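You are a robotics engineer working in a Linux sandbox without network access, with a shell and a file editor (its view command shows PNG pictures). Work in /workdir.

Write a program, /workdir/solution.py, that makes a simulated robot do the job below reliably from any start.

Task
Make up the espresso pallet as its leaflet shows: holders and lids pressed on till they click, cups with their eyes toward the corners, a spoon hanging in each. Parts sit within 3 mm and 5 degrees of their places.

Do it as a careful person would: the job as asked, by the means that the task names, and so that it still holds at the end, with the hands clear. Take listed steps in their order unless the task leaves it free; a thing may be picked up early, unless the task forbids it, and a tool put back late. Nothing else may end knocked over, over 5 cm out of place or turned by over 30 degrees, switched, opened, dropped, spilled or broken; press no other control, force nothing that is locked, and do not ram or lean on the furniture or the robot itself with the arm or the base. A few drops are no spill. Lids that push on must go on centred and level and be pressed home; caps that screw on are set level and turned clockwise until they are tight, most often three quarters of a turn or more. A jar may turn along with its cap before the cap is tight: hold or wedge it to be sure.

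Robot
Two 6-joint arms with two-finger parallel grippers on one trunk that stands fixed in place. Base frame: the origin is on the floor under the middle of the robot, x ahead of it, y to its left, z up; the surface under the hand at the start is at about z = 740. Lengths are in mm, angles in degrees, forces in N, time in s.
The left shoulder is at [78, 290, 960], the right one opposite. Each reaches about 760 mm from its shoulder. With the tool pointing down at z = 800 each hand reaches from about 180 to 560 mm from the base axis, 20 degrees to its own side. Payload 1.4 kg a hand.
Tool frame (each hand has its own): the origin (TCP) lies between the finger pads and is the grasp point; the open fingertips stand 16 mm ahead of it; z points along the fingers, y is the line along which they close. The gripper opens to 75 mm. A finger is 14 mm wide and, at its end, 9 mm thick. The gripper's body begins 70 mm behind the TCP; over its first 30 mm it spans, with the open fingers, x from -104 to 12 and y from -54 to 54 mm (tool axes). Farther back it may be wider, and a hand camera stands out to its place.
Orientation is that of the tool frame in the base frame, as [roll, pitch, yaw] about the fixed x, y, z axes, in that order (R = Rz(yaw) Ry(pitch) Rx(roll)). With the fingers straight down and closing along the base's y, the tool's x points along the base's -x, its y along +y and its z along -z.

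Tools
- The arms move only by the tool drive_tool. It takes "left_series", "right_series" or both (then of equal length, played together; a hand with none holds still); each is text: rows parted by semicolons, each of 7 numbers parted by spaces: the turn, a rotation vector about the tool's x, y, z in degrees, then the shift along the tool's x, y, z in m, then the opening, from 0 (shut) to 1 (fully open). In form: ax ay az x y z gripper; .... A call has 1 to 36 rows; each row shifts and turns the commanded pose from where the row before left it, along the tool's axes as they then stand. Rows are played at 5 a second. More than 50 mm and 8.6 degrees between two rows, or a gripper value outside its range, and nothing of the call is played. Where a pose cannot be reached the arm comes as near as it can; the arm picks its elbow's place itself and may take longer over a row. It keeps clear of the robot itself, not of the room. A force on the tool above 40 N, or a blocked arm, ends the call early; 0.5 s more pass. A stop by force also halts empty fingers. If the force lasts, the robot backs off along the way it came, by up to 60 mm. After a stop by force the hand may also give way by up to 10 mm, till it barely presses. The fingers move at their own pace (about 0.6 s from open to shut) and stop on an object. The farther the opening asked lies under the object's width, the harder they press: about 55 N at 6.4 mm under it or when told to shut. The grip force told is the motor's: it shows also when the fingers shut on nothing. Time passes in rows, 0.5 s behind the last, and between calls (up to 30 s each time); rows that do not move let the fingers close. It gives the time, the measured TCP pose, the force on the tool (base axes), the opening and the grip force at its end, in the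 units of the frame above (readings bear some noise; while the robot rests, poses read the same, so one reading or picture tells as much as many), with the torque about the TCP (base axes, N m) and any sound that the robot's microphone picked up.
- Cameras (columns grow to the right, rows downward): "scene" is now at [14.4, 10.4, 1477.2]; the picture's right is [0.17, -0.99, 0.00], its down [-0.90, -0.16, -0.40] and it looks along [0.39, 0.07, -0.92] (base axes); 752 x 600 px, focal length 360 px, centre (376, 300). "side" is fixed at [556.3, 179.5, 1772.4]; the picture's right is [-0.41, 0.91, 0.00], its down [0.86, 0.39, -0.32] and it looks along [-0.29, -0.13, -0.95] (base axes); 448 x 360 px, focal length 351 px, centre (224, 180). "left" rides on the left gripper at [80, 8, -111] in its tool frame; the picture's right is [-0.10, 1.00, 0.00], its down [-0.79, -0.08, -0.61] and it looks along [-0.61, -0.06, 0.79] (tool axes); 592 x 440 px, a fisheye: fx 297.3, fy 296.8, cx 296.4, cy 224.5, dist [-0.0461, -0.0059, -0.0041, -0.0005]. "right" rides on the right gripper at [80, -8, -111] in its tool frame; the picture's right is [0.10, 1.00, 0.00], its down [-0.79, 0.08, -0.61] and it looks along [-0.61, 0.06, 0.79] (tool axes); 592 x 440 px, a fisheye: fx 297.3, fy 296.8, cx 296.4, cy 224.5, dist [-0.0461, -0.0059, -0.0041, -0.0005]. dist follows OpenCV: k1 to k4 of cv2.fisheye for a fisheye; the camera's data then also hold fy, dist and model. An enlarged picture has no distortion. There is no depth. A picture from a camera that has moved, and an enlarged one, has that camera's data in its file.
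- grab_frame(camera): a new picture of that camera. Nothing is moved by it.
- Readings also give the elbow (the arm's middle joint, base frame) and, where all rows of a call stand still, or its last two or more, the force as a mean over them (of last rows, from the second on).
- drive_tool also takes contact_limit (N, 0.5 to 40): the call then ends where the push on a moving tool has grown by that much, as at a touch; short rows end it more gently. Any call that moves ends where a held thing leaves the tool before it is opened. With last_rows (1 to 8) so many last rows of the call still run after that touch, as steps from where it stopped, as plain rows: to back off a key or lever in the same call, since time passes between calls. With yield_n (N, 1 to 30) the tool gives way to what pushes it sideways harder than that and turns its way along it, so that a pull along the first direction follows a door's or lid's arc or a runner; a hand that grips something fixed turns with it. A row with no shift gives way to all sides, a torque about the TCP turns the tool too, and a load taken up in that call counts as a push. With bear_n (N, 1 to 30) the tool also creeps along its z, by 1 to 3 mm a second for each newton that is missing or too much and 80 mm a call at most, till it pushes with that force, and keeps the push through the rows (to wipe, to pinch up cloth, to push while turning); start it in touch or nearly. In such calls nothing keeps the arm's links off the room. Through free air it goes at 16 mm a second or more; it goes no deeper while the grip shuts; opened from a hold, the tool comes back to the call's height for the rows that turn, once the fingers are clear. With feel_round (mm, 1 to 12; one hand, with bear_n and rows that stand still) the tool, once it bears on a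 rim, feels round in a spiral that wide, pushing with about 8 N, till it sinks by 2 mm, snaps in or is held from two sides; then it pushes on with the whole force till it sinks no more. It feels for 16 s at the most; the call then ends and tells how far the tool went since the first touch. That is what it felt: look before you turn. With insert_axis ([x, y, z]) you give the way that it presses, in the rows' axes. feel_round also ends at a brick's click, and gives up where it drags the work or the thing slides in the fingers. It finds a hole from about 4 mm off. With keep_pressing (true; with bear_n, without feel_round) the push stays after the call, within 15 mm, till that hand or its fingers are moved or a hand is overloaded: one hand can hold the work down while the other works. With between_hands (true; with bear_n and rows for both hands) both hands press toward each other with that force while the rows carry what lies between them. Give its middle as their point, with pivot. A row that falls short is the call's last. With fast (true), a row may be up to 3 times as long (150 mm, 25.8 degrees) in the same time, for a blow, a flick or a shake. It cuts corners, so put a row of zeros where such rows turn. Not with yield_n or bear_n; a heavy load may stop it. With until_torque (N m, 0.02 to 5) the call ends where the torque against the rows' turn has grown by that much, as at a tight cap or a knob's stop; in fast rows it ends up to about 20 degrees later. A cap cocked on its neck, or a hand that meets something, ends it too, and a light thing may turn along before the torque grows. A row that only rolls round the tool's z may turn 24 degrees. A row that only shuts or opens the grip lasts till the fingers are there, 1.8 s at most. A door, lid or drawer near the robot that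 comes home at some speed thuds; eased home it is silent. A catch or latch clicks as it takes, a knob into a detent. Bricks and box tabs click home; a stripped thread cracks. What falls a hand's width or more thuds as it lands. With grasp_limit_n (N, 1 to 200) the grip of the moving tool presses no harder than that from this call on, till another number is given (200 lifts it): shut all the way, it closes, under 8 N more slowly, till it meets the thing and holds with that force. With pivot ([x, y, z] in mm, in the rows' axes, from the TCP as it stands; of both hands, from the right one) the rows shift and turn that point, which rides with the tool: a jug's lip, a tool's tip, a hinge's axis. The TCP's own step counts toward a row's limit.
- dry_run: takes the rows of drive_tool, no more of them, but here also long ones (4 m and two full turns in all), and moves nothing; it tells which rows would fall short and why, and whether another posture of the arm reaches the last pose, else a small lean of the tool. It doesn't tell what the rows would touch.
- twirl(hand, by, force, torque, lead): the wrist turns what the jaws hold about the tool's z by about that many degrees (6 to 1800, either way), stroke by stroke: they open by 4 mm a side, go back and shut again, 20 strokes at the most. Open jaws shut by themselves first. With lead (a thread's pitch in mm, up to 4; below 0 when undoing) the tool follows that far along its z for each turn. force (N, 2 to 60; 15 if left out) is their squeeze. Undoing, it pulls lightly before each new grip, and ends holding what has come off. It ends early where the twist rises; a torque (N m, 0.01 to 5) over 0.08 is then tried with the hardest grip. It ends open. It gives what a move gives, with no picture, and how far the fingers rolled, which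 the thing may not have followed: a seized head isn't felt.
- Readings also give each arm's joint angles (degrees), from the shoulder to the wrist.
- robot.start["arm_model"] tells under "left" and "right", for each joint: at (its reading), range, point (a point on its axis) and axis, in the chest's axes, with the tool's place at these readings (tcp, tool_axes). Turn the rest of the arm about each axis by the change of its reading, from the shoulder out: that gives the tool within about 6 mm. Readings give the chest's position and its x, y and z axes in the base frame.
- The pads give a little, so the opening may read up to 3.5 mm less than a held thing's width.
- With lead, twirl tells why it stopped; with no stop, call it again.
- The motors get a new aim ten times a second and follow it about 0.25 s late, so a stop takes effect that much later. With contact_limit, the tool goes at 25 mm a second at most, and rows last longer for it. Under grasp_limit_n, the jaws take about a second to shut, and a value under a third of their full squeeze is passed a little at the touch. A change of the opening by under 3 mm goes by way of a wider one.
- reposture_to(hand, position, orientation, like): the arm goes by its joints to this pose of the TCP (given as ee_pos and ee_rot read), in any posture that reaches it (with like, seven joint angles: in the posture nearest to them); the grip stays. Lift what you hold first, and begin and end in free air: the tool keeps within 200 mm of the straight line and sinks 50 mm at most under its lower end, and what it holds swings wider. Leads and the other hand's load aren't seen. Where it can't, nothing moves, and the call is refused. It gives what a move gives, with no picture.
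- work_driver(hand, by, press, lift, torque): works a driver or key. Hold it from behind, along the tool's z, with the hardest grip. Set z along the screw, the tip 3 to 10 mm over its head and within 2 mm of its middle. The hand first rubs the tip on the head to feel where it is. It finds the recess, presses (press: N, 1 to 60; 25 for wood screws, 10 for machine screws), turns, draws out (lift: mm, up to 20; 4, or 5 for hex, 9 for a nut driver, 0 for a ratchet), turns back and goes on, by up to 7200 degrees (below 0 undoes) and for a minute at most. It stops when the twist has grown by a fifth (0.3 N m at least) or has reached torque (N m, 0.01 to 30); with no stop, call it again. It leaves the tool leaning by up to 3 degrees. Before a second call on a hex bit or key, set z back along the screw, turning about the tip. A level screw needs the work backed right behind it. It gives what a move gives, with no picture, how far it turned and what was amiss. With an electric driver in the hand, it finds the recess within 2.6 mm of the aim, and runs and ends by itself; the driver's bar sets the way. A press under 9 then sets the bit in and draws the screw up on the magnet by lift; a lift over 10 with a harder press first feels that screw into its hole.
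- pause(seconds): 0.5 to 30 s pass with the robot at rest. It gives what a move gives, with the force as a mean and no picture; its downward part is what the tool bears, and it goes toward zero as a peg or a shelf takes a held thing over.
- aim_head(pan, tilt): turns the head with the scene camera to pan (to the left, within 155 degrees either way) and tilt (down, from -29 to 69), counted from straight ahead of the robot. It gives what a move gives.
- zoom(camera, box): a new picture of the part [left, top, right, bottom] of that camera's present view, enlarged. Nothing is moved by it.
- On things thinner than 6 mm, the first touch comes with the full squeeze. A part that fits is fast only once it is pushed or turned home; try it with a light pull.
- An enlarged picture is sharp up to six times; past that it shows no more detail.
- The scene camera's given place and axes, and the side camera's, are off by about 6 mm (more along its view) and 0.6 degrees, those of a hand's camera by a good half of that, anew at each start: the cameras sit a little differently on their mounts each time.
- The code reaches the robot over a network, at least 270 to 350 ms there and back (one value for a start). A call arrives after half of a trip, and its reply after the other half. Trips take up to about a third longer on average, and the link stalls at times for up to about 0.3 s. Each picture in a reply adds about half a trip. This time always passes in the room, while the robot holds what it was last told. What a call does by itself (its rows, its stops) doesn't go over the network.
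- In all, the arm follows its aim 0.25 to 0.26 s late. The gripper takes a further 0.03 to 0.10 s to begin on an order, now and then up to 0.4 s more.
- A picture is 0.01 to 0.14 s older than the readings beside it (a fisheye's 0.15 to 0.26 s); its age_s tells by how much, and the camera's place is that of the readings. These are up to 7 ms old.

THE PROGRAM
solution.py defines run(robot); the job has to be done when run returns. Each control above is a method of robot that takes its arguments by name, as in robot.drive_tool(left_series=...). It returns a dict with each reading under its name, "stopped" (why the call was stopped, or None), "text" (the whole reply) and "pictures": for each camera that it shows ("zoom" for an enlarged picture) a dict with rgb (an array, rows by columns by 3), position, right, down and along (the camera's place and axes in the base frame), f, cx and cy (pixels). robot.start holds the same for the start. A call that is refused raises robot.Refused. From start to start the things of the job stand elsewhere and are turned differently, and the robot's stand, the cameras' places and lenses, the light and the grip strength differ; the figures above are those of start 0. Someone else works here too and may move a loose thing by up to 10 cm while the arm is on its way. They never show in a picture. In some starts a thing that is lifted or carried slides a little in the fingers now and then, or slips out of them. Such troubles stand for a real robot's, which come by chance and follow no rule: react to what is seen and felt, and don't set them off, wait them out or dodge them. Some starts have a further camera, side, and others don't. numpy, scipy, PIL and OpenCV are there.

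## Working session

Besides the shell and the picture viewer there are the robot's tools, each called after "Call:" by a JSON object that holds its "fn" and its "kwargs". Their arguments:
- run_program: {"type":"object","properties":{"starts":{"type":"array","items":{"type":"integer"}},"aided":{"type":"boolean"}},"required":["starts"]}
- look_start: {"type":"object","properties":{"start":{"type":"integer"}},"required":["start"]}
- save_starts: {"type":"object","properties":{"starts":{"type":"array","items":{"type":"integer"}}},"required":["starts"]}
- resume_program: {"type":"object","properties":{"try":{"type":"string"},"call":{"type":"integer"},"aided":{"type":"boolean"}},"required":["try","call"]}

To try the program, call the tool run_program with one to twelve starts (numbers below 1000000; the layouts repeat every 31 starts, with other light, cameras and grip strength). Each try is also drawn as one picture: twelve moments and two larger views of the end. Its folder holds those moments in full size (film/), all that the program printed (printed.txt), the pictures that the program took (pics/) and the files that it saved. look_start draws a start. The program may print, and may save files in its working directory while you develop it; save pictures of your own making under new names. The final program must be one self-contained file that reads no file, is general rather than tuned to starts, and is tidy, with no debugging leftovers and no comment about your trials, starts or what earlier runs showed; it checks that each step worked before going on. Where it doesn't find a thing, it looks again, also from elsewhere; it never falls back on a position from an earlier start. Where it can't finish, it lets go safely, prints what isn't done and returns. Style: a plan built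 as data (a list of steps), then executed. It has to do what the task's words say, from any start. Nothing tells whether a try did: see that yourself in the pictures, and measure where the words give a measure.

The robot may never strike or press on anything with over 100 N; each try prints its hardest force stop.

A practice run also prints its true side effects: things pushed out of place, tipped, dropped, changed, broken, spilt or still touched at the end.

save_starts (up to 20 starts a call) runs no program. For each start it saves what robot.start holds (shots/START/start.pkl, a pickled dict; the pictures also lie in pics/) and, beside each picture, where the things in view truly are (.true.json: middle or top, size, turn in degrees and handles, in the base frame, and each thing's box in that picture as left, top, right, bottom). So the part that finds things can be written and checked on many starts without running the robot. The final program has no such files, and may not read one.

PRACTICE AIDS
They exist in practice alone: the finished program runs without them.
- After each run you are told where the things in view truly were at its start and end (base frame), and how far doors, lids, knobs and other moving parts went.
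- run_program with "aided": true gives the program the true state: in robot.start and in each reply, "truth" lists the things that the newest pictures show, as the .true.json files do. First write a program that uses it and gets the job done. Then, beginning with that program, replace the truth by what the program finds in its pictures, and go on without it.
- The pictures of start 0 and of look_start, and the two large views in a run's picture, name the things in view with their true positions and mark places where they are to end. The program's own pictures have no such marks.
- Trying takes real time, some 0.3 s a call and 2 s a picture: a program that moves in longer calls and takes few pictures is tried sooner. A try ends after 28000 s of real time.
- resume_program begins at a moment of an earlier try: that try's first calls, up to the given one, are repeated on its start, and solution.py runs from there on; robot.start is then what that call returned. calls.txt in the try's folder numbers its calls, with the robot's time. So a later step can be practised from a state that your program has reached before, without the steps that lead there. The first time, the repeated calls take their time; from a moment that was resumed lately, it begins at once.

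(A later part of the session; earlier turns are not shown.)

```bash
cd /workdir; cat src/a_geom.py src/b_vision.py src/c_parts.py
```

```text
"""Makes up the espresso pallet: holders, cups, lids and spoons, in the leaflet's order.

Parts are found by fitting their outlines to the pictures. Every grasp and every placing is
aimed with the hand's own camera from close by, and is checked before the next step begins.
Lengths are in mm, angles in degrees, poses are 4 x 4 matrices in the base frame.
"""
import contextlib
import functools
import itertools
import math
import re
from dataclasses import dataclass, field

import cv2
import numpy as np
from scipy.optimize import least_squares
from scipy.spatial import ConvexHull
from scipy.spatial.distance import cdist

cv2.setNumThreads(1)
inv = np.linalg.inv
norm = np.linalg.norm
SAME = np.eye(4)


class Trouble(Exception):
    """A step did not work as it should."""


# ---------------------------------------------------------------- poses

def shift(x=0.0, y=0.0, z=0.0):
    pose = SAME.copy()
    pose[:3, 3] = x, y, z
    return pose


def turn(axis, degrees):
    """A turn about the x (0), y (1) or z (2) axis."""
    c, s = math.cos(math.radians(degrees)), math.sin(math.radians(degrees))
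    i, j = (axis + 1) % 3, (axis + 2) % 3
    pose = SAME.copy()
    pose[i, i], pose[i, j], pose[j, i], pose[j, j] = c, -s, s, c
    return pose


def standing(x, y, z, yaw=0.0):
    return shift(x, y, z) @ turn(2, yaw)


def from_twist(twist):
    """The pose made of a shift and a rotation vector."""
    pose = shift(*twist[:3])
    pose[:3, :3] = cv2.Rodrigues(np.radians(np.array(twist[3:6], float)))[0]
    return pose


def to_twist(pose):
    r = pose[:3, :3]
    sines = np.array([r[2, 1] - r[1, 2], r[0, 2] - r[2, 0], r[1, 0] - r[0, 1]]) / 2
    angle = math.atan2(norm(sines), (np.trace(r) - 1) / 2)
    vector = cv2.Rodrigues(r.copy())[0].ravel() if angle > 3 else sines / np.sinc(angle / math.pi)
    return np.r_[pose[:3, 3], np.degrees(vector)]


def between(a, b, share):
    pose = a @ from_twist(to_twist(inv(a) @ b) * share)
    pose[:3, 3] = a[:3, 3] + share * (b[:3, 3] - a[:3, 3])
    return pose


def apply(pose, points):
    return np.asarray(points, float) @ pose[:3, :3].T + pose[:3, 3]


def unit(vectors):
    return vectors / (norm(vectors, axis=-1, keepdims=True) + 1e-12)


def square_to(direction):
    """Two axes at right angles to the direction and to each other."""
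    return np.linalg.svd(direction[None])[2][1:]


def wrap(angle, period=360.0):
    return (angle + period / 2) % period - period / 2


def bearing(vector):
    return math.degrees(math.atan2(vector[1], vector[0]))


def yaw_of(pose):
    return bearing(pose[:3, 0])


def tilt_of(pose):
    return math.degrees(math.acos(np.clip(pose[2, 2], -1, 1)))


def apart(a, b):
    """The level distance between two poses."""
    return norm(a[:2, 3] - b[:2, 3])


def raised(pose, height):
    return shift(z=height) @ pose


def levelled(pose, height):
    return standing(*pose[:2, 3], height, yaw_of(pose))


# ---------------------------------------------------------------- pictures and outline fitting

class Solid:
    """A convex piece of a thing, or a flat mark on it.

    `cue` tells how its outline shows (see Picture.contrast); None gives no outline.
    Pieces of one `blend` run into each other unseen. `step` spaces the outline's samples.
    """

    def __init__(self, points, cue=None, blend=None, step=2.0, flat=False):
        self.points = np.asarray(points, float)
        self.cue, self.blend, self.step = cue, blend, step
        self.middle = self.points.mean(0)
        self.radius = norm(self.points - self.middle, axis=1).max()
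        self.planes = None
        if not flat:
            planes = ConvexHull(self.points[::1 + len(self.points) // 130 * 2]).equations
            self.planes = planes[np.unique(planes.round(2), axis=0, return_index=True)[1]]

    def outline(self, eye):
        """Points along the outline seen from `eye`, and the outline's direction at each."""
        view = unit(self.middle - eye)
        rays = self.points - eye
        flat = rays @ square_to(view).T * norm(self.middle - eye)
        flat /= np.maximum(rays @ view, 1.0)[:, None]
        ring = cv2.convexHull(flat.astype(np.float32), returnPoints=False).ravel()
        ring = np.r_[ring, ring[0]]
        run = np.r_[0, np.cumsum(norm(np.diff(flat[ring], axis=0), axis=1))]
        count = max(6, int(run[-1] / self.step))
        at = (np.arange(count) + 0.5) * run[-1] / count
        k = np.clip(np.searchsorted(run, at) - 1, 0, len(ring) - 2)
        sides = self.points[ring[k + 1]] - self.points[ring[k]]
        share = (at - run[k]) / (run[k + 1] - run[k] + 1e-9)
        return self.points[ring[k]] + sides * share[:, None], unit(sides)

    def crossing(self, eye, points, margin):
        """How far toward each point (1 = at it) the ray from `eye` enters; inf for a miss."""
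        rays, middle = points - eye, self.middle - eye
        entry = np.full(len(points), np.inf)
        near = middle @ middle - (unit(rays) @ middle) ** 2 < (self.radius + margin + 1) ** 2
        if near.any():
            slope = rays[near] @ self.planes[:, :3].T + 1e-12
            t = (margin - self.planes[:, 3] - self.planes[:, :3] @ eye) / slope
            first, last = np.where(slope < 0, t, 0).max(1), np.where(slope > 0, t, np.inf).min(1)
            entry[near] = np.where(first < last, first, np.inf)
        return entry

    def distance(self, points):
        return (points @ self.planes[:, :3].T + self.planes[:, 3]).max(1)


def lathe(profile, x=0.0, y=0.0, count=61):
    """Points on a round body; the profile lists (radius, height)."""
    angles = np.arange(count) * 2 * math.pi / count
    return np.vstack([np.c_[x + r * np.cos(angles), y + r * np.sin(angles), np.full(count, z)]
                      for r, z in profile])


def box(xs, ys, zs):
    return np.array(list(itertools.product(xs, ys, zs)), float)


def placed(solids, pose=np.eye(4)):
    return [(solid, pose) for solid in solids]


def balls_round(model):
    """The pieces' middles and radii."""
    return (np.array([at[:3, :3] @ solid.middle + at[:3, 3] for solid, at in model]),
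            np.array([solid.radius for solid, _ in model]))


def sample(image, pixels):
    return cv2.remap(image, np.ascontiguousarray(pixels, np.float32), None, cv2.INTER_LINEAR,
                     borderMode=cv2.BORDER_REPLICATE)


def silent(model):
    """The pieces as things in the way, with no outline of their own."""
    return [(Solid(solid.points), at) for solid, at in model if solid.planes is not None]


CUES = ('green', 'blue', 'dark', 'light', 'pale', 'any')
SUM = np.ones(3, np.float32)


@dataclass
class Fit:
    """A pose found in a picture. `score` is the share of the outline in view that matched."""
    pose: np.ndarray
    score: float = 0.0
    matched: int = 0
    spread: np.ndarray = field(default_factory=lambda: np.full(6, np.inf))

    def confirms(self, expected):
        """Whether the thing is there; a long outline just where it was expected may match less well."""
        least = 0.36 if self.matched > 90 and apart(self.pose, expected) < 7 else 0.5
        return self.score > least and self.matched >= 16


class Picture:
    """A picture with its lens; `pose` is where the camera is taken to be."""

    def __init__(self, data):
        self.image = cv2.GaussianBlur(np.asarray(data['rgb'], np.float32), (0, 0), 0.7)
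        self.grains, self.blanked = {}, False
        self.size = np.array(self.image.shape[1::-1])
        self.focal = np.array([data['f'], data.get('fy', data['f'])])
        self.centre = np.array([data['cx'], data['cy']]) - 0.5
        self.dist = data['dist'] if data.get('model') == 'fisheye' else None
        u, _, v = np.linalg.svd(np.array([data['right'], data['down'], data['along']], float).T)
        self.pose = shift(*data['position'])
        self.pose[:3, :3] = u @ v

    def bent(self, angle):
        return 1 + sum(k * angle ** (2 * i + 2) for i, k in enumerate(self.dist))

    def project(self, points):
        local = apply(inv(self.pose), points)
        if self.dist is None:
            scale = 1 / np.maximum(local[..., 2], 1e-3)
        else:
            radius = norm(local[..., :2], axis=-1) + 1e-9
            angle = np.minimum(np.arctan2(radius, local[..., 2]), 1.4)
            scale = angle * self.bent(angle) / radius
        return local[..., :2] * scale[..., None] * self.focal + self.centre

    def on_level(self, pixels, z):
        """Where the pixels' rays meet the level plane at height z."""
        flat = (np.asarray(pixels, float) - self.centre) / self.focal
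        if self.dist is not None:
            angle = radius = norm(flat, axis=-1, keepdims=True) + 1e-9
            for _ in range(8):
                angle = radius / self.bent(angle)
            flat = flat * np.tan(angle) / radius
        rays = np.concatenate([flat, np.ones_like(flat[..., :1])], -1) @ self.pose[:3, :3].T
        return self.pose[:3, 3] + rays * (z - self.pose[2, 3]) / np.minimum(rays[..., 2:], -1e-3)

    def shows(self, pixels, margin=3):
        u, v = np.moveaxis(abs(pixels - self.size / 2), -1, 0)
        inside = (u < self.size[0] / 2 - margin) & (v < self.size[1] / 2 - margin)
        if self.dist is not None:
            inside &= norm(pixels - self.centre, axis=-1) < 0.96 * self.focal[0]
        return inside

    def scale_at(self, point):
        """Pixels to the mm."""
        return self.focal[0] / norm(point - self.pose[:3, 3])

    @staticmethod
    def green(colours):
        r, g, b = np.moveaxis(colours, -1, 0)
        return (g - np.maximum(r, b)) / (g + 15)

    @staticmethod
    def blue(colours):
        return (colours[..., 2] - colours[..., 0]) / (colours[..., 2] + 15)

    @staticmethod
    def unshaded(colours):
        """The colours of a blue thing, as if it were evenly lit."""
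        return colours * 400 / (colours[..., 2:] + 1)

    def contrast(self, inner, outer, cues):
        """From 0 to 1: how well the colours on an outline's two sides suit its cue."""
        inside, outside = inner @ SUM, outer @ SUM
        light = (inside - outside) / (np.maximum(inside, outside) + 45)
        green = self.green(inner) - self.green(outer)
        blue = self.blue(inner) - self.blue(outer)
        pale = self.unshaded(inner)[..., 0] - self.unshaded(outer)[..., 0]
        either = np.maximum(abs(light) / 0.1, abs(blue) / 0.25)
        return np.choose(cues, [green / 0.2, blue / 0.3, -light / 0.2, light / 0.1, pale / 14,
                                either]).clip(0, 1)

    def outline(self, model, pose, hiders=()):
        """The model's outline in view, in its own frame: points, directions, insides, cues."""
        eye = apply(inv(pose), self.pose[:3, 3])
        parts = []
        for index, (solid, at) in enumerate(model):
            if solid.cue:
                points, along = solid.outline(apply(inv(at), eye))
                same = [*apply(at, solid.middle), CUES.index(solid.cue), index]
                parts.append(np.c_[apply(at, points), along @ at[:3, :3].T, [same] * len(points)])
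        rows = np.vstack(parts)
        rows = rows[self.shows(self.project(apply(pose, rows[:, :3])))]
        points, owners = rows[:, :3], rows[:, 10].astype(int)
        seen = np.ones(len(rows), bool)
        front = 1 - 1 / norm(points - eye, axis=1)
        names = np.array([solid.blend for solid, _ in model], object)[owners]
        flat = np.array([solid.planes is None for solid, _ in model])[owners]
        for index, (solid, at) in enumerate(model):
            if solid.planes is not None:
                entry = solid.crossing(apply(inv(at), eye), apply(inv(at), points), -0.15)
                blends = (names == solid.blend) & (solid.blend is not None)
                seen &= (owners == index) | (blends & flat) | ~(entry < np.where(blends, np.inf, front))
        for solid, at in self.in_front(hiders, apply(pose, points)):
            if solid.planes is not None:
                local = inv(at) @ pose
                seen &= solid.crossing(apply(local, eye), apply(local, points), 1.5) > 1
        return points[seen], rows[seen, 3:6], rows[seen, 6:9], rows[seen, 9].astype(int)

    def in_front(self, hiders, points):
        """Those of the hiders that come near a line of sight to the points."""
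        if not hiders:
            return []
        middles, radii = balls_round(hiders)
        middles -= self.pose[:3, 3]
        beside = np.sum(middles ** 2, 1) - (unit(points - self.pose[:3, 3]) @ middles.T) ** 2
        return itertools.compress(hiders, (beside < (radii + 3) ** 2).any(0))

    def normals(self, pose, points, along, insides):
        """The outline's pixels and its outward normals there."""
        pixels = self.project(apply(pose, points))
        normals = unit(self.project(apply(pose, points + 0.2 * along)) - pixels)[:, ::-1] * [1, -1]
        outward = np.sum(normals * (pixels - self.project(apply(pose, insides))), 1)
        return pixels, normals * np.where(outward < 0, -1, 1)[:, None]

    def blank(self, solid):
        """Wipes out a thing that stands in front of the camera, so that its edges do not count."""
        mask = np.zeros(self.image.shape[:2], np.uint8)
        cv2.fillConvexPoly(mask, cv2.convexHull(self.project(solid.points).astype(np.int32)), 1)
        self.blanked = cv2.dilate(mask, np.ones((9, 9))) > 0

    def grain(self, blur):
        """The edges' direction at each pixel, as cosine and sine of twice its angle."""
        if blur not in self.grains:
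            level = np.log(self.image + 15)
            gx, gy = (cv2.Sobel(level, -1, i, 1 - i) / 8 for i in (1, 0))
            sums = np.dstack([(gx * gx - gy * gy) @ SUM, 2 * gx * gy @ SUM, (gx * gx + gy * gy) @ SUM])
            sums[self.blanked] = 0
            sums = cv2.GaussianBlur(sums, (0, 0), blur)
            self.grains[blur] = sums[..., :2] / (sums[..., 2:] + 0.0001 / blur)
        return self.grains[blur]

    def scan(self, model, pose, offsets, hiders=(), gap=1.5, samples=110):
        """How well the outline fits with the model shifted by each offset (base axes)."""
        points, along, insides, cues = self.outline(model, pose, hiders)
        if len(points) < 8:
            return np.zeros(len(offsets))
        keep = np.unique(np.linspace(0, len(points) - 1, samples).astype(int))
        normals = self.normals(pose, points[keep], along[keep], insides[keep])[1]
        plain = cues[keep] == CUES.index('any')
        x, y = normals[plain].T
        scores = np.zeros(len(offsets))
        for i in range(0, len(offsets), 500):
            pixels = self.project(apply(pose, points[keep]) + offsets[i:i + 500, None])
            fits = np.zeros(pixels.shape[:2])
            if plain.any():
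                grain = sample(self.grain(round(gap * 1.5) / 2), pixels[:, plain])
                fits[:, plain] = grain[..., 0] * (x * x - y * y) + grain[..., 1] * 2 * x * y
            if not plain.all():
                sides = [sample(self.image, (pixels + k * normals)[:, ~plain]) for k in (-gap, gap)]
                fits[:, ~plain] = self.contrast(*sides, cues[keep][~plain])
            scores[i:i + 500] = (fits * self.shows(pixels)).mean(1)
        return scores * len(points) / (len(points) + 8)

    def edges(self, pixels, normals, cues, reach):
        """Along each normal: how far off the best edge lies, and how clear it is."""
        steps = np.arange(-round(2 * reach) - 5, round(2 * reach) + 6) / 2
        colours = sample(self.image, pixels[:, None] + normals[:, None] * steps[:, None])
        pale = cues == CUES.index('pale')
        colours[pale] = self.unshaded(colours[pale])
        slope = norm(colours[:, 2:] - colours[:, :-2], axis=-1)[:, 2:-2]
        middle = slope[:, 1:-1]
        suits = self.contrast(colours[:, :-8], colours[:, 8:], cues[:, None])
        peaks = (middle >= slope[:, :-2]) & (middle >= slope[:, 2:])
        clear = peaks * suits * middle / (middle + 8)
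        best = np.argmax(clear / (1 + 0.6 * (steps[4:-4] / reach) ** 2), 1)
        rows = np.arange(len(best))
        a, b, c = (slope[rows, best + i] for i in range(3))
        return steps[4:-4][best] + (0.25 * (a - c) / (a - 2 * b + c - 1e-6)).clip(-0.3, 0.3), \
            clear[rows, best]

    def fit(self, model, guess, doubt, hiders=(), reach=4.0, frame=None):
        """The pose near `guess` at which the model's outline lies on the picture's edges.

        `doubt` gives the guess's uncertainty along and about the axes of `frame`.
        """
        frame = shift(*guess[:3, 3]) if frame is None else frame
        twist, prior = np.zeros(6), np.diag(1 / np.square(np.array(doubt, float)))
        scale, local = self.scale_at(frame[:3, 3]), inv(frame) @ guess

        def pose_at(t):
            return frame @ from_twist(t) @ local

        last = max(2.5, 0.9 * scale)
        for width in np.geomspace(max(reach * scale, last), last, 4):
            pose = pose_at(twist)
            points, along, insides, cues = self.outline(model, pose, hiders)
            if len(points) < 12:
                return Fit(guess)
            pixels, normals = self.normals(pose, points, along, insides)
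            gaps, clear = self.edges(pixels, normals, cues, width)
            slopes = np.stack([np.sum((self.project(apply(pose_at(twist + d), points)) - pixels)
                                      * normals, 1) / 0.01 for d in np.eye(6) * 0.01], 1)
            step = np.zeros(6)
            for soft in np.geomspace(width, width / 3.5, 6):
                weights = clear * (clear > 0.15) / (1 + ((gaps - slopes @ step) / soft) ** 2) ** 2
                weight = slopes.T * weights @ slopes / (2 * soft) ** 2
                pull = slopes.T * weights @ gaps / (2 * soft) ** 2
                step = np.linalg.solve(weight + prior, pull - prior @ twist)
            twist = twist + step
        good = (clear > 0.15) & (abs(gaps - slopes @ step) < last / 2)
        return Fit(pose_at(twist), good.mean(), good.sum(), np.sqrt(np.diag(inv(weight + prior))))


# ---------------------------------------------------------------- the parts' shapes
# A part's frame lies in the middle of its underside, x toward its eye or tab. A spoon's
# lies in the middle of its bowl, x across the bowl's flat. The plate's lies on its top.

TABLE = 740.0
PLATE_TOP = TABLE + 27.0
STUD = 43.0                         # from the plate's middle lines
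HOLDER_FLOOR = 5.0
LID_SEAT = 67.5                     # a lid's lower edge over the cup's foot
EYE = shift(37.1, 0, 64.1)          # the mouth of the slot, in the cup's frame
HANG = 13.3                         # a hanging bowl's middle over the slot's mouth
SPOON_TIP = 66.9                    # under the bowl's middle
RACK_SLOTS = [shift(0, y, 62.0 + HANG) for y in (-57, -19, 19, 57)]
HUNG = EYE @ shift(z=HANG)          # a spoon, in the cup's frame
SIGNS = list(itertools.product((1, -1), repeat=2))
CORNERS = [standing(i * STUD, j * STUD, 0, bearing([i, j])) for i, j in SIGNS]     # x toward the corner

HOLDER_RING = placed([Solid(lathe([(28, 0), (28, 11.4)]), 'green', 'holder')])
HOLDER_LINES = placed([Solid(lathe([(22.55, 11.7)]), 'any', 'holder', flat=True),
                       Solid(lathe([(5.4, HOLDER_FLOOR - 0.4)]), 'any', 'holder', 1, flat=True)])
PRONG = Solid(np.r_[box((22.6, 28), (-2.85, 2.85), (11.3,)), box((22.2,), (-2.85, 2.85), (19.8,)),
                    box((24.6, 26.7), (-2.85, 2.85), (24.7,))], 'green', 'holder', 1.5)
PRONGS = [(PRONG, turn(2, 90 * k)) for k in range(4)]

CUP_BODY = placed([
    Solid(lathe([(19.9, 2), (24.05, 51.9)]), 'blue'),
    Solid(lathe([(24.8, 51.9), (25.8, 64.1)]), 'any', step=3),
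    Solid(lathe([(24.85, 64.1), (26, 77.7), (25.7, 78)]), 'any', step=3),
    Solid(lathe([(24.25, 78.1)]), 'dark', flat=True)])
EYE_PLAN = np.r_[box((26.5, 41.3), (-7.9, 7.9), (0,)), box((42.3,), (-6.9, 6.9), (0,))]
CUP_EYE = placed([
    Solid(np.r_[box((22,), (-7.9, 7.9), (51.9, 64.1)), EYE_PLAN + [0, 0, 51.9], EYE_PLAN + [0, 0, 64.1]],
          'any', step=1.2),
    Solid(EYE_PLAN + [0, 0, 64.15], 'any', step=1.2, flat=True),
    Solid(box((34.75, 39.45), (-4.4, 4.4), (64.2,)), 'dark', step=0.8, flat=True)])

LID_BODY = placed([Solid(lathe([(29.45, 0), (29.5, 11), (27.8, 12.9)]), 'blue', 'lid'),
                   Solid(lathe([(26, 11), (26, 14.7)]), 'blue', 'lid')])
LID_TAB = placed([Solid(np.vstack([lathe([(r, 15.9)], x, y * side, 16) for side in (1, -1)
                                   for r, x, y in ((2.4, -1.55, 2.6), (4.6, 16.35, 0.4))]),
                        'pale', step=0.8, flat=True)])

BOWL = Solid(np.vstack([lathe([(math.cos(a), math.sin(a))], count=16)
                        for a in np.linspace(-1.45, 1.45, 19)]) * [2.5, 9.8, 15.1],
             'any', 'spoon', 1.2)
SHANK, SHANK_END = (
    Solid(np.vstack([box((-0.8, 0.8), (-w, w), (z,)) for w, z in profile]), 'any', 'spoon', step)
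    for step, profile in ((1.2, ((1.7, -14), (3.1, -50), (3.2, -57), (2.75, -62.4), (1.3, -66))),
                          (0.3, ((1.9, -64), (0.9, -SPOON_TIP)))))

RACK_FRAME = placed([
    Solid(box((-10.3, 10.3), (-76, 76), (50.2, 62)), 'any', step=5),
    Solid(box((-17.9, 17.9), (-81.9, 81.9), (0, 5.5)), 'any', step=5),
    Solid(box((-31.6, 31.6), (-69.8, 69.8), (-0.5, 4.2)), 'dark', step=5),
    *(Solid(box((-11.6, 11.6), (76.2 * s, 81.9 * s), (5.5, 62)), 'any', step=5) for s in (1, -1))])

PLATE_SHEET = placed([Solid(box((-84.6, 84.6), (-84.6, 84.6), (-0.5, 0)), 'any', step=4)])
STUD_HEAD = Solid(lathe([(5, 0), (5, 3), (3.8, 4)], count=24), 'any', step=1.5)
SCREW_HEAD = Solid(lathe([(3.2, 0), (3, 1.6)], count=16), 'any', step=2)
PLATE_HEADS = [(head, shift(i * at, j * at)) for i, j in SIGNS
               for head, at in ((STUD_HEAD, STUD), (SCREW_HEAD, 72))]


LEAFLET_SHEET = [(Solid(box((0, 2), (-214, 214), (0, 304)), 'light', step=10), turn(1, 30))]
LEAFLET_STAND = placed([Solid(np.r_[box((-8, 170), (-222, 222), (0,)),
                                    box((146, 170), (-222, 222), (268,))])])
BOARD_EDGE = np.array([150.0, 860.0])                       # x and z; the board carries the arms
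BOARD = placed([Solid(box((-80, BOARD_EDGE[0] + 6), (-450, 450), (790, BOARD_EDGE[1])))])


@dataclass(eq=False)
class Kind:
    """What parts of one sort have in common."""
    name: str
    body: list                      # the pieces that show where it is
    marks: list                     # the pieces that show how it is turned
    bulk: list                      # plain shapes round it, to keep clear of
    period: float                   # the turn after which it looks the same
    middle: float                   # the height of its middle
    radius: float                   # of a ball round that middle
    count: int = 4
    foot: float = TABLE             # the height of its frame when it stands on the table
    width: float = 0.0              # across the grip
    tips: float = 0.0               # how far down the fingertips go to grip it
    force: float = 200.0            # the most that the grip may press with, in N
    rough: list = None              # the pieces to search the bench for, if not the body
    lines: list = ()                # more of its edges, for the last touch to a fit

    def __post_init__(self):
        self.rough = self.rough or self.body
        self.whole = self.body + self.marks + list(self.lines)
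        self.marks_alone = silent(self.body) + self.marks
        self.skin = np.vstack([apply(at, solid.points[::1 + len(solid.points) // 70])
                               for solid, at in self.bulk])


HOLDER = Kind('holder', HOLDER_RING, PRONGS, placed([Solid(lathe([(28.5, 0), (28.5, 25)], count=20))]),
              period=90, middle=10, radius=33, width=56, tips=3.7, lines=HOLDER_LINES)
CUP = Kind('cup', CUP_BODY, CUP_EYE,
           placed([Solid(lathe([(20, 0), (26, 60), (26, 78)], count=20)), CUP_EYE[0][0]]),
           period=360, middle=45, radius=50, width=51, tips=57)
LID = Kind('lid', LID_BODY, LID_TAB,
           placed([Solid(lathe([(29.6, 0), (29.6, 11), (26, 14.8), (21, 16)], count=24))]),
           period=360, middle=8, radius=31, width=59, tips=4)
SPOON = Kind('spoon', placed([BOWL, SHANK, SHANK_END]), [], placed([BOWL, SHANK]), period=180, middle=-26,
             radius=43, width=19, tips=-9, force=12, rough=placed([Solid(BOWL.points, 'dark', step=4)]))
RACK = Kind('rack', RACK_FRAME, [], RACK_FRAME, period=180, middle=45, radius=95, count=1,
            rough=RACK_FRAME[:3])
PLATE = Kind('plate', PLATE_SHEET + PLATE_HEADS, [],
             placed([Solid(box(*[np.linspace(-85, 85, 5)] * 2, (-27, -2)))]) + PLATE_HEADS[::2],
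             period=90, middle=0, radius=120, count=1, foot=PLATE_TOP, rough=PLATE_SHEET)
LEAFLET = Kind('leaflet', LEAFLET_SHEET, [], LEAFLET_STAND, period=360, middle=130, radius=300, count=1)


class Part:
    """A thing on the bench. It moves with its `base`, a part or an arm, if it has one."""

    def __init__(self, kind, offset=SAME, base=None):
        self.kind, self.offset, self.base = kind, offset, base
        self.seat = offset              # where it was meant to sit on its base
        self.lost = base is None        # its place is not known
        self.fast = False               # it has snapped on its base
        self.handled = False            # a hand has moved it
        self.marks_seen = False         # its last sighting showed how it is turned
        self.wanted = False             # it is where it belongs

    def rest(self, pose, base):
        self.base, self.lost = base, False
        self.offset = pose if base is None else inv(base.pose) @ pose

    @property
    def pose(self):
        return self.offset if self.base is None else self.base.pose @ self.offset

    @pose.setter
    def pose(self, pose):
        self.rest(pose, self.base)

    @property
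    def root(self):
        return self.base.root if isinstance(self.base, Part) else self

    @property
    def middle(self):
        return apply(self.pose, [0, 0, self.kind.middle])


def moved(model, pose):
    return [(solid, pose @ at) for solid, at in model]


def bulk_of(parts):
    return [piece for part in parts for piece in moved(part.kind.bulk, part.pose)]


def gaps(points, solids, enough=30.0):
    """How far each point is from the nearest of the solids, up to `enough`."""
    least = np.full(len(points), enough)
    middles, radii = balls_round(solids)
    nears = cdist(middles, points) < radii[:, None] + enough
    for i in np.flatnonzero(nears.any(1)):
        (solid, at), near = solids[i], nears[i]
        least[near] = np.minimum(least[near], solid.distance((points[near] - at[:3, 3]) @ at[:3, :3]))
    return least
```

```bash
cd /workdir; cat src/d_arm.py src/e_find.py src/f_bench.py
```

```text
# ---------------------------------------------------------------- the arms

SIDES = {'left': 1, 'right': -1}
SHOULDER = np.array([60.0, 300.0, 960.0])
UPPER_ARM, FOREARM, BEND, WRIST = 264.0, 252.24, 13.76, 74.0
WRIST_TO_TCP = np.array([44.2, 0.0, 166.3])
JOINT_RANGES = np.array([[-148, 173], [-88, 118], [BEND + 9, 175], [-88, 88], [2, 178], [-118, 118]])
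STIFFNESS = np.array([320, 320, 320, 10, 10, 10])           # of the joints, in N m to the radian
ERROR_SIZES = np.array([1.5, 1.5, 1.5, 3, 3, 3, 12, 10, 4, 0.4, 0.4, 0.4])
VIEW_NOISE = np.array([1.2, 1.2, 1.2, 0.3, 0.3, 0.3])
DOWN = np.diag([-1.0, 1.0, -1.0, 1.0])
CAMERA_AT = np.array([80.0, 0.0, -111.0])
FULL_OPENING = 75.0
TIP = 17.5                          # how far the fingers reach beyond the TCP
FINGER = [(16, -4.5, 6.5, 2.6), (2, -16.2, 7.3, 4.4), (-15, -27.2, 8.7, 6.8),
          (-40, -44, 9.5, 16.6), (-72, -80, 11, 24)]            # z, least x, most x, thickness
PALM = Solid(box((-104, 12), (-58, 58), (-105, -68)))


def finger_pieces(side):
    rings = [box((x0, x1), (-0.4 * side, (t - 0.4) * side), (z,)) for z, x0, x1, t in FINGER]
    return [Solid(np.r_[a, b], 'dark' if a[0, 2] > -20 else None, 'finger', 1.5)
            for a, b in zip(rings, rings[1:])]


FINGERS = {side: finger_pieces(side) for side in (1, -1)}
FINGER_SKIN = np.vstack([
    box(np.linspace(-7 if z > 4 else 1.05 * z - 31, 7 + (16 - z) / 18, 3 if z > 4 else 8),
        (0, np.interp(-z, [-16, 15, 72], [8, 9, 22])), (z,))
    for z in (*np.arange(TIP, 0, -3.0), *np.arange(-5, -72, -9.0))])
HAND_SKIN = np.vstack([
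    box(np.linspace(-104, 12, 9), np.linspace(-56, 56, 9), (-70, -100)),
    lathe([(45, z) for z in range(-120, -260, -25)], -44, 0, 14),
    CAMERA_AT + box((-20, 0, 20), (-26, -9, 9, 26), (-25, -5, 15)),
    box((25, 45), (-15, 15), (-115, -140))])


def hand_model(opening):
    return [(solid, shift(y=side * opening / 2)) for side in FINGERS for solid in FINGERS[side]] \
        + placed([PALM])


def hand_skin(opening):
    """Points all over the hand, in the tool's frame."""
    finger = FINGER_SKIN + [0, opening / 2, 0]
    return np.vstack([finger, finger * [1, -1, 1], HAND_SKIN])


def hand_pose(point, heading=0.0, pitch=0.0):
    """Fingers down, the camera looking toward `heading`; `pitch` points the fingers ahead."""
    return standing(*point, heading) @ turn(1, -pitch) @ DOWN


def heading_of(tool):
    return bearing(tool[:3, 1]) - 90


def forward(side, q):
    return (standing(*SHOULDER * [1, side, 1], -side * q[0]) @ shift(x=20) @ turn(1, q[1])
            @ shift(z=UPPER_ARM) @ turn(1, q[2] - BEND) @ shift(z=FOREARM) @ turn(1, q[3] + BEND)
            @ shift(z=WRIST) @ turn(0, side * (90 - q[4])) @ turn(2, -side * q[5])
            @ shift(*WRIST_TO_TCP))


def inverse(side, pose):
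    """The joint angles for a pose of the tool; the elbow is straight where it is too far."""
    x, y, z = pose[:3, 3] - pose[:3, :3] @ WRIST_TO_TCP - SHOULDER * [1, side, 1]
    swing = math.atan2(y, x)
    ahead = math.cos(swing) * pose[0, :3] + math.sin(swing) * pose[1, :3]
    aside = math.cos(swing) * pose[1, :3] - math.sin(swing) * pose[0, :3]
    dip = math.atan2(ahead[2], pose[2, 2]) % (2 * math.pi)
    out, up = math.hypot(x, y) - 20 - WRIST * math.sin(dip), z - WRIST * math.cos(dip)
    cosine = (out ** 2 + up ** 2 - UPPER_ARM ** 2 - FOREARM ** 2) / (2 * UPPER_ARM * FOREARM)
    elbow = math.acos(max(-1, min(1, cosine)))
    shoulder = math.atan2(out, up) - math.atan2(FOREARM * math.sin(elbow),
                                                UPPER_ARM + FOREARM * math.cos(elbow))
    return np.degrees([-side * swing, shoulder, elbow, dip - shoulder - elbow,
                       side * math.asin(max(-1, min(1, aside[2]))),
                       -side * math.atan2(aside[0], aside[1])]) + [0, 0, BEND, -BEND, 90, 0]


def joint_room(q):
    return np.minimum(q - JOINT_RANGES[:, 0], JOINT_RANGES[:, 1] - q).min()


def body_room(side, pose):
    """How far the hand and wrist keep from the board and from the arm's own foot."""
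    balls = apply(pose, [(0, 0, 0), (-44, 0, -85), (-44, 0, -154)])
    board = np.hypot(*np.maximum(balls[:, [0, 2]] - BOARD_EDGE, 0).T) - [20, 90, 115]
    foot = balls - SHOULDER * [1, side, 1]
    foot[:, 2] = np.maximum(foot[:, 2], 0)
    return min(board.min(), (norm(foot, axis=1) - [50, 140, 170]).min())


class Arm:
    """One arm. Poses are true ones: the readings are put right by what calibration found."""

    def __init__(self, robot, name):
        self.robot, self.name, self.side = robot, name, SIDES[name]
        self.errors = np.zeros(12)          # joint offsets, shift of the base, turn of the camera
        self.heard = ''
        self.take(robot.start)
        self.aim = self.read
        self.trail = SAME                   # from the reading to the aim, in free air
        self.opening = self.width
        self.lens = Picture(robot.start['pictures'][name])
        self.given_mount = inv(self.read) @ self.lens.pose
        self.mount_shift = np.zeros(3)
        self.views = []                     # pairs of a reading and the camera's true pose
        self.load = None

    def take(self, reply):
        roll, pitch, yaw = reply[self.name + '_ee_rot']
        self.read = standing(*reply[self.name + '_ee_pos'], yaw) @ turn(1, pitch) @ turn(0, roll)
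        self.width = reply[self.name + '_grip_width']
        self.push = reply[self.name + '_ft_force'][2]
        self.elbow = np.array(reply[self.name + '_elbow'])
        self.listen(reply)

    def listen(self, reply):
        self.heard += ' '.join(re.findall(r'heard: .*', reply.get('text', '')))

    def corrected(self, read, errors):
        nominal = inverse(self.side, read)
        return (shift(*errors[6:9]) @ forward(self.side, nominal + errors[:6])
                @ inv(forward(self.side, nominal)) @ read)

    def mount(self, errors):
        """The camera in the tool's frame; it is turned about the fingertips, which it sees."""
        return (shift(z=8) @ from_twist([0, 0, 0, *errors[9:]]) @ shift(z=-8)
                @ shift(*self.mount_shift) @ self.given_mount)

    @property
    def pose(self):
        return self.corrected(self.read, self.errors)

    @property
    def heading(self):
        return heading_of(self.pose)

    def joints(self, pose):
        return inverse(self.side, shift(*-self.errors[6:9]) @ pose) - self.errors[:6]

    def as_read(self, pose):
        guess = forward(self.side, self.joints(pose))
        return guess @ inv(self.corrected(guess, self.errors)) @ pose

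    def pose_of(self, q):
        return shift(*self.errors[6:9]) @ forward(self.side, q + self.errors[:6])

    def room(self, pose):
        """Degrees left to the nearest end of a joint; below 0 the pose is out of reach."""
        q = self.joints(pose)
        return min(joint_room(q), q[2] + self.errors[2] - JOINT_RANGES[2, 0])

    def body_room(self, pose):
        return body_room(self.side, forward(self.side, self.joints(pose)))

    def nearest(self, pose):
        """Joint angles well within their ranges that come near the pose."""
        return np.clip(self.joints(pose), JOINT_RANGES[:, 0] + 4, JOINT_RANGES[:, 1] - 4)

    def swing(self, start, end):
        """Poses on the way that the joints take from one pose to another."""
        a, b = self.nearest(start), self.nearest(end)
        return [self.pose_of(q) for q in np.linspace(a, b, 2 + int(abs(b - a).max() / 4))]

    def reaches(self, pose):
        """Asks the robot whether its own body is in the way of that pose."""
        ahead = hand_pose((400, 200 * self.side, 950))
        aims = [self.as_read(p) for p in self.swing(self.pose, ahead)[::6] + [ahead]
                + self.swing(ahead, pose)[::6] + [pose]]
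        rows = self.series(aims, 1000, 180)
        text = self.robot.dry_run(**{self.name + '_series': ';'.join(rows)})['text']
        return not re.search(rf'short: row [\d, ]*\b{len(rows)} ', text)

    def series(self, aims, mm, degrees):
        """The rows that lead through the aims."""
        rows, last = [], self.aim
        for aim in aims:
            whole, start = to_twist(inv(last) @ aim), last
            count = max(1, math.ceil(max(norm(whole[:3]) / mm, norm(whole[3:]) / degrees)))
            for i in range(1, count + 1):
                then = between(start, aim, i / count)
                step, last = to_twist(inv(last) @ then), then
                numbers = [*step[3:], *step[:3] / 1000, min(1, self.opening / FULL_OPENING)]
                rows.append(' '.join(f'{number:.6f}' for number in numbers))
        return rows

    def drive(self, aims, mm=45.0, degrees=8.0, **options):
        """Plays a motion. Returns why it ended early, or None."""
        rows, start = self.series(aims, mm, degrees), self.aim
        self.aim = aims[-1]
        for i in range(0, len(rows), 36):
            try:
                reply = self.robot.drive_tool(**{self.name + '_series': ';'.join(rows[i:i + 36])}, **options)
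            except self.robot.Refused as refusal:
                self.aim = self.read
                raise Trouble(f'a motion was refused: {refusal}') from refusal
            self.take(reply)
            reason = reply['stopped'] or ('out of reach' in reply['text'] and 'out of reach')
            if reason and "row's line" in reason:
                line = (self.aim - start)[:3, 3]
                self.aim = between(start, self.aim, (self.read - start)[:3, 3] @ line / (line @ line))
            elif reason:
                self.aim = self.read
            if reason:
                return reason
        return None

    def go(self, aims, mm=45.0, degrees=8.0):
        """Goes through free air, comes to rest, and notes how far the soft joints trail."""
        near = norm(to_twist(inv(self.aim) @ aims[-1])) < 45
        reason = self.drive(aims + aims[-1:], mm, degrees)
        if reason:
            raise Trouble(f'the {self.name} arm was stopped: {reason}')
        self.trail = between(self.trail, inv(self.read) @ self.aim, 0.5 if near else 1)

    def follow(self, poses):
        self.go([self.as_read(pose) for pose in poses])
        if norm(to_twist(self.trail)) > 8:
            self.aim, self.trail = self.read, SAME
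        self.settle(poses[-1], 5, tries=1)

    def aim_for(self, pose):
        return self.as_read(pose) @ self.trail

    @property
    def lag(self):
        """How much farther from its aim the hand is than in free air."""
        return norm((self.aim - self.read @ self.trail)[:3, 3])

    def bear(self, pose, force):
        """Holds the pose and presses the load straight down: each joint aims past it by what it will give."""
        aim = self.aim_for(pose)
        q = inverse(self.side, aim)
        heights = np.array([(forward(self.side, q + d) @ self.load.offset)[2, 3] for d in np.eye(7, 6, -1)])
        torques = force * (heights[0] - heights[1:]) / 1000 / math.radians(1)
        given = forward(self.side, q + np.degrees(torques / STIFFNESS))
        self.drive([given @ inv(forward(self.side, q)) @ aim] * 2, 8, 2)

    def step_to(self, pose):
        self.go([self.aim_for(pose)], 11, 4)

    def relax(self):
        """Stops pushing on what the hand touches."""
        self.drive([self.aim_for(self.pose)], 6, 2)

    def lift(self, height):
        self.step_to(raised(self.pose, height))

    def settle(self, pose, within, tries=2):
        """Goes to a pose near by, unless it is there."""
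        for _ in range(tries):
            miss = to_twist(inv(self.pose) @ pose)
            if max(norm(miss[:3]), norm(miss[3:])) > within:
                self.step_to(pose)

    def wait(self):
        self.take(self.robot.pause(seconds=0.5))

    def grip(self, force, opening=0.0):
        self.opening = opening
        self.drive([self.aim], grasp_limit_n=force)

    def open(self, opening):
        self.opening = opening
        self.drive([self.aim])

    def hiders(self):
        """The hand, as it stands in the camera's way."""
        return moved(hand_model(self.width), self.pose)

    def limbs(self):
        """The whole arm, roughly, as it stands in the head's way."""
        joints = [SHOULDER * [1, self.side, 1], self.elbow, *apply(self.pose, [-WRIST_TO_TCP, (0, 0, -50)])]
        cube = box(*[(-75, 75)] * 3)
        return placed([Solid(np.r_[a + cube, b + cube]) for a, b in zip(joints, joints[1:])])

    def holds(self):
        """Whether the fingers are as far apart as on what they should hold."""
        return self.load is not None and -6 < self.width - self.load.kind.width < 4

    def find_fingers(self, picture):
        """Learns where the camera sits, from the open fingers in its picture."""
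        picture.pose = self.mount(self.errors)
        fit = picture.fit(hand_model(self.width), np.eye(4), (4, 4, 4, 0.01, 0.01, 0.01), reach=6)
        picture.pose = self.pose @ inv(fit.pose) @ picture.pose
        return self.mount_shift - fit.pose[:3, 3], fit.score

    def calibrate(self, camera):
        """Takes in one more true pose of the camera, and finds the errors that suit them all."""
        self.views.append((self.read, camera))

        def misses(errors):
            mount = self.mount(errors)
            return np.concatenate([errors / ERROR_SIZES] + [
                to_twist(inv(self.corrected(read, errors)) @ seen @ inv(mount)) / VIEW_NOISE
                for read, seen in self.views])

        self.errors = least_squares(misses, self.errors, loss='soft_l1', f_scale=2, max_nfev=15).x

    def look(self, points=None, size=0.0):
        """A picture of the hand's camera: all of it, or enlarged round the points."""
        self.lens.pose = self.pose @ self.mount(self.errors)
        frame = None if points is None else frame_round(self.lens, points, size)
        if frame and frame[2] - frame[0] < 400:
            reply, name = self.robot.zoom(camera=self.name, box=frame), 'zoom'
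        else:
            reply, name = self.robot.grab_frame(camera=self.name), self.name
        self.listen(reply)
        picture = Picture(reply['pictures'][name])
        self.read = picture.pose @ inv(self.given_mount)
        picture.pose = self.pose @ self.mount(self.errors)
        return picture


def frame_round(picture, points, size):
    """The square of the picture that shows the points with `size` mm to spare."""
    points = np.atleast_2d(points)
    pixels = picture.project(points)
    half = np.ptp(pixels, axis=0).max() / 2 + size * picture.scale_at(points.mean(0))
    half = np.clip(half, 50, picture.size.min() / 2)
    middle = np.clip((pixels.min(0) + pixels.max(0)) / 2, half, picture.size - half)
    return [int(value) for value in (*(middle - half), *(middle + half))]


# ---------------------------------------------------------------- finding things in pictures

def grid(reach, step):
    ticks = np.arange(-round(reach / step), round(reach / step) + 1) * step
    return box(ticks, ticks, (0,))


def best_shift(picture, model, guesses, reach, hiders=(), axes=np.eye(3), toll=0.02):
    """Of the guesses, each shifted by up to `reach` along two axes, the one that fits best.

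    The whole `reach` costs `toll` of the score.
    """
    step = max(1.0, reach / 12)
    offsets = grid(reach, step) @ axes
    gap = max(1.5, 0.8 * step * picture.scale_at(guesses[0][:3, 3]))
    scores = np.array([picture.scan(model, guess, offsets, hiders, gap) for guess in guesses])
    scores -= toll * norm(offsets, axis=1) / reach
    i, j = np.unravel_index(np.argmax(scores), scores.shape)
    return Fit(shift(*offsets[j]) @ guesses[i], scores[i, j])


def turns_of(pose, angles):
    return [pose @ turn(2, angle) for angle in angles]


def leans(ahead, aside=(0,)):
    return [turn(0, a) @ turn(1, b) for a in aside for b in ahead]


def locate(picture, model, guess, frame, reach, doubt, hiders, variants=(SAME,)):
    """Fits a model that may be `reach` from the guess any way, and turned in `frame` as the variants are."""
    view = unit(frame[:3, 3] - picture.pose[:3, 3])
    depths = [shift(*depth * reach * view) for depth in ((0, -0.5, 0.5) if reach > 10 else (0,))]
    starts = [best_shift(picture, model, [depth @ frame @ variant @ inv(frame) @ guess for depth in depths],
                         reach, hiders, np.vstack([square_to(view), view])) for variant in variants]
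    fits = sorted(starts, key=lambda fit: -fit.score)[:6]
    for width in (5, 2.5) if reach > 10 else (2.5 if len(variants) < 20 else 1.5,):
        fits = [picture.fit(model, fit.pose, doubt, hiders, width, fit.pose @ inv(guess) @ frame) for fit in fits]
    return max(fits, key=lambda fit: fit.matched / (fit.matched + 6) * fit.score)


def best_turn(picture, kind, pose, span, hiders=()):
    """The pose, turned by up to `span` to where the marks fit best."""
    gap = max(1.5, 0.8 * picture.scale_at(pose[:3, 3]))
    return max(turns_of(pose, np.arange(-span, span + 1, 3.0)),
               key=lambda p: picture.scan(kind.marks_alone, p, np.zeros((1, 3)), hiders, gap)[0])


def fit_turn(picture, kind, pose, span, hiders):
    """The pose, turned just as the marks show; None where too little of them is to be seen."""
    near = best_turn(picture, kind, pose, span, hiders)
    fit = picture.fit(kind.marks_alone, near, (0.4, 0.4, 0.01, 0.01, 0.01, 4), hiders, 1.5, near)
    change = yaw_of(inv(pose) @ fit.pose)
    if fit.score < 0.55 or fit.matched < (24 if abs(change) < 5 else 36) or fit.spread[5] > 1.6:
        return None
    return pose @ turn(2, change)


def candidates(picture, model, yaws, spots, step):
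    """Those of the spots, `step` apart, where the model may stand; best first."""
    spots = spots[picture.shows(picture.project(spots))]
    tiles = np.unique(spots // 200, axis=0, return_inverse=True)[1].ravel()
    found = []
    for tile in range(tiles.max(initial=-1) + 1):
        here = spots[tiles == tile]
        middle = here.mean(0)
        gap = max(1.5, 0.7 * step * picture.scale_at(middle))
        for yaw in yaws:
            scores = picture.scan(model, standing(*middle, yaw), here - middle, gap=gap, samples=44)
            found += [(scores[i], standing(*here[i], yaw)) for i in np.argsort(-scores)[:120]
                      if scores[i] > 0.3]
    kept = []
    for _, pose in sorted(found, key=lambda item: -item[0]):
        if len(kept) < 16 and all(apart(pose, other) > 35 for other in kept):
            kept.append(pose)
    return kept


def fit_standing(picture, kind, model, guess, reach, hiders):
    """Fits a part that stands level, up to `reach` from the guess and turned any way."""
    fit = best_shift(picture, model, turns_of(guess, (0,) if kind.marks else (0, -2, 2, -4, 4)), reach, hiders)
    fit = picture.fit(model, fit.pose, (4, 4, 15, 0.01, 0.01, 0.01 if kind.marks else 4), hiders,
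                      max(2.5, kind.radius / 25))
    if kind.marks and fit.score > 0.45:
        pose = best_turn(picture, kind, fit.pose, kind.period / 2, hiders)
        fit.pose = picture.fit(kind.whole, pose, (1, 1, 1, 0.01, 0.01, 3), hiders, 1.5).pose
    return fit


class Head:
    """The scene camera."""

    def __init__(self, robot):
        self.robot = robot
        self.lens = Picture(robot.start['pictures']['scene'])
        self.error = np.eye(4)

    def look(self, points=None, size=0.0):
        if points is None:
            data = self.robot.grab_frame(camera='scene')['pictures']['scene']
        else:
            data = self.robot.zoom(camera='scene',
                                   box=frame_round(self.lens, points, size))['pictures']['zoom']
        picture = Picture(data)
        picture.pose = self.lens.pose = self.error @ picture.pose
        picture.blank(BOARD[0][0])
        return picture


# ---------------------------------------------------------------- what is on the bench

def set_down(pose, height, eye=None):
    """The pose, brought to that height: along the line of sight from `eye`, or straight."""
    way = np.array([0, 0, 1.0]) if eye is None else pose[:3, 3] - eye
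    return shift(*way * (height - pose[2, 3]) / way[2]) @ pose


class Bench:
    """All that is known of the things on the bench."""

    def __init__(self, robot):
        self.head = Head(robot)
        self.things = [Part(kind) for kind in (PLATE, HOLDER, CUP, LID, LEAFLET, RACK)
                       for _ in range(kind.count)]
        self.plate, rack = self.things[0], self.things[-1]
        self.things += [Part(SPOON, slot, rack) for slot in RACK_SLOTS]
        self.board = BOARD
        self.table = None           # planes round the space that is known to be over the table

    @property
    def parts(self):
        """The things whose places are known."""
        return [part for part in self.things if not part.root.lost]

    @property
    def loose(self):
        return [part for part in self.parts if part.base is None and part.kind is not LEAFLET]

    def all_of(self, kind):
        return [part for part in self.parts if part.kind is kind]

    def obstacles(self, *but):
        return self.board + bulk_of(part for part in self.things if part not in but)

    def group_of(self, part):
        """The part and all that it carries."""
        return [part] + [member for other in self.things if other.base is part
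                         for member in self.group_of(other)]

    def model_of(self, part, pieces):
        """The pieces of that name (see Kind) of the part and of all that it carries in a known way."""
        return [piece for member in self.group_of(part)
                if member is part or not (member.kind is SPOON and member.handled)
                for piece in moved(getattr(member.kind, pieces), inv(part.pose) @ member.pose)]

    def level(self):
        """Stands the things on the table again: a tilt or height seen last was the arm's own."""
        for part in self.loose:
            part.pose = levelled(part.pose, part.kind.foot)

    def free_spots(self, part, step):
        """Places within the arms' reach where a lost part could stand."""
        kind = part.kind
        spots = grid(900, step) + [0, 0, kind.foot]
        spots = spots[spots[:, 0] > BOARD_EDGE[0]]
        if kind.count == 1 and part.offset is not SAME:
            spots = spots[norm(spots[:, :2] - part.pose[:2, 3], axis=1) < 150]
        if kind is PLATE:
            return spots[norm(spots[:, :2], axis=1) < 620]
        spots = spots[norm(spots[:, :2] - self.plate.pose[:2, 3], axis=1) < 560]
        return spots[gaps(spots + [0, 0, 5], bulk_of(self.parts)) > 12]

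    def search(self, viewer, hiders=(), least=0.62):
        """Looks for all that is lost, with the head's camera or a hand's; `least` is the score it takes."""
        for kind in (PLATE, HOLDER, CUP, LID, LEAFLET, RACK):
            wanted = [part for part in self.things if part.kind is kind and part.lost]
            if wanted and (kind is PLATE or not self.plate.lost):
                self.search_for(wanted, viewer, list(hiders), least)

    def search_for(self, wanted, viewer, hiders, least):
        """Looks for lost parts of one kind, and takes in what bears a close look."""
        kind = wanted[0].kind
        step, half = max(3.5, kind.radius / 24), min(kind.period / 2, 90)
        spots = self.free_spots(wanted[0], step)
        picture = viewer.look(spots[::50]) if kind in (PLATE, RACK) else viewer.look()
        yaws = [0] if kind.marks else yaw_of(wanted[0].pose) + np.arange(-half, half, 6.0)
        for guess in candidates(picture, self.model_of(wanted[0], 'rough'), yaws, spots, step):
            if not wanted or (kind is LEAFLET and not self.faces_plate(guess)):
                continue
            close = viewer.look(apply(guess, [0, 0, kind.middle]), kind.radius + 15)
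            fit = fit_standing(close, kind, self.model_of(wanted[0], 'body'), guess, 2.5 * step,
                               self.board + bulk_of(self.parts) + hiders)
            if fit.score > least and fit.matched > 35 and apart(fit.pose, guess) < 6 * step:
                eye = close.pose[:3, 3]
                if kind is PLATE and viewer is self.head and self.table is None:
                    self.head.error = raised(self.head.error, kind.foot - fit.pose[2, 3])
                    eye = None
                pose = set_down(fit.pose, kind.foot, eye)
                if kind.count == 1 or self.room_for(kind, pose, self.parts) > -8:
                    wanted.pop().rest(pose, None)

    @staticmethod
    def room_for(kind, pose, others):
        """How far a part at that pose would keep from the others."""
        return gaps(apply(pose, kind.skin), bulk_of(others)).min()

    def faces_plate(self, leaflet):
        x, y, _ = apply(inv(leaflet), self.plate.pose[:3, 3])
        inside = gaps(np.array([part.middle for part in self.parts]), moved(LEAFLET.bulk, leaflet)) < 0
        return x < -100 and abs(y) < 250 and not inside.any()

    def learn_table(self):
        """The table is taken to go as far as the things stand."""
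        feet = [part.pose[:3, 3] for part in self.loose] + list(apply(self.plate.pose, PLATE.skin))
        self.table = ConvexHull(np.vstack([box((x,), (y,), (0, 1000)) for x, y, _ in feet])).equations

    def call_roll(self, viewer, hiders):
        """Marks as lost what should be in view but is not there. Returns whether all was there."""
        picture, before = viewer.look(), len(self.parts)
        for part in self.loose:
            model, hiding = self.model_of(part, 'body'), hiders + self.obstacles(*self.group_of(part))
            whole = len(picture.outline(model, part.pose)[0])
            if (not picture.shows(picture.project(part.middle), 40)
                    or norm(part.middle - picture.pose[:3, 3]) > (1000 if viewer is self.head else 420)
                    or len(picture.outline(model, part.pose, hiding)[0]) < max(30, 0.6 * whole)):
                continue
            part.lost = not (self.shows(picture, part, model, hiding) or self.shows(
                viewer.look(part.middle, part.kind.radius + 30), part, model, hiding))
        return len(self.parts) == before

    @staticmethod
    def shows(picture, part, model, hiders):
        fit = locate(picture, model, part.pose, shift(*part.middle), 16, (5, 5, 5, 1, 1, 1), hiders)
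        return fit.confirms(part.pose)
```

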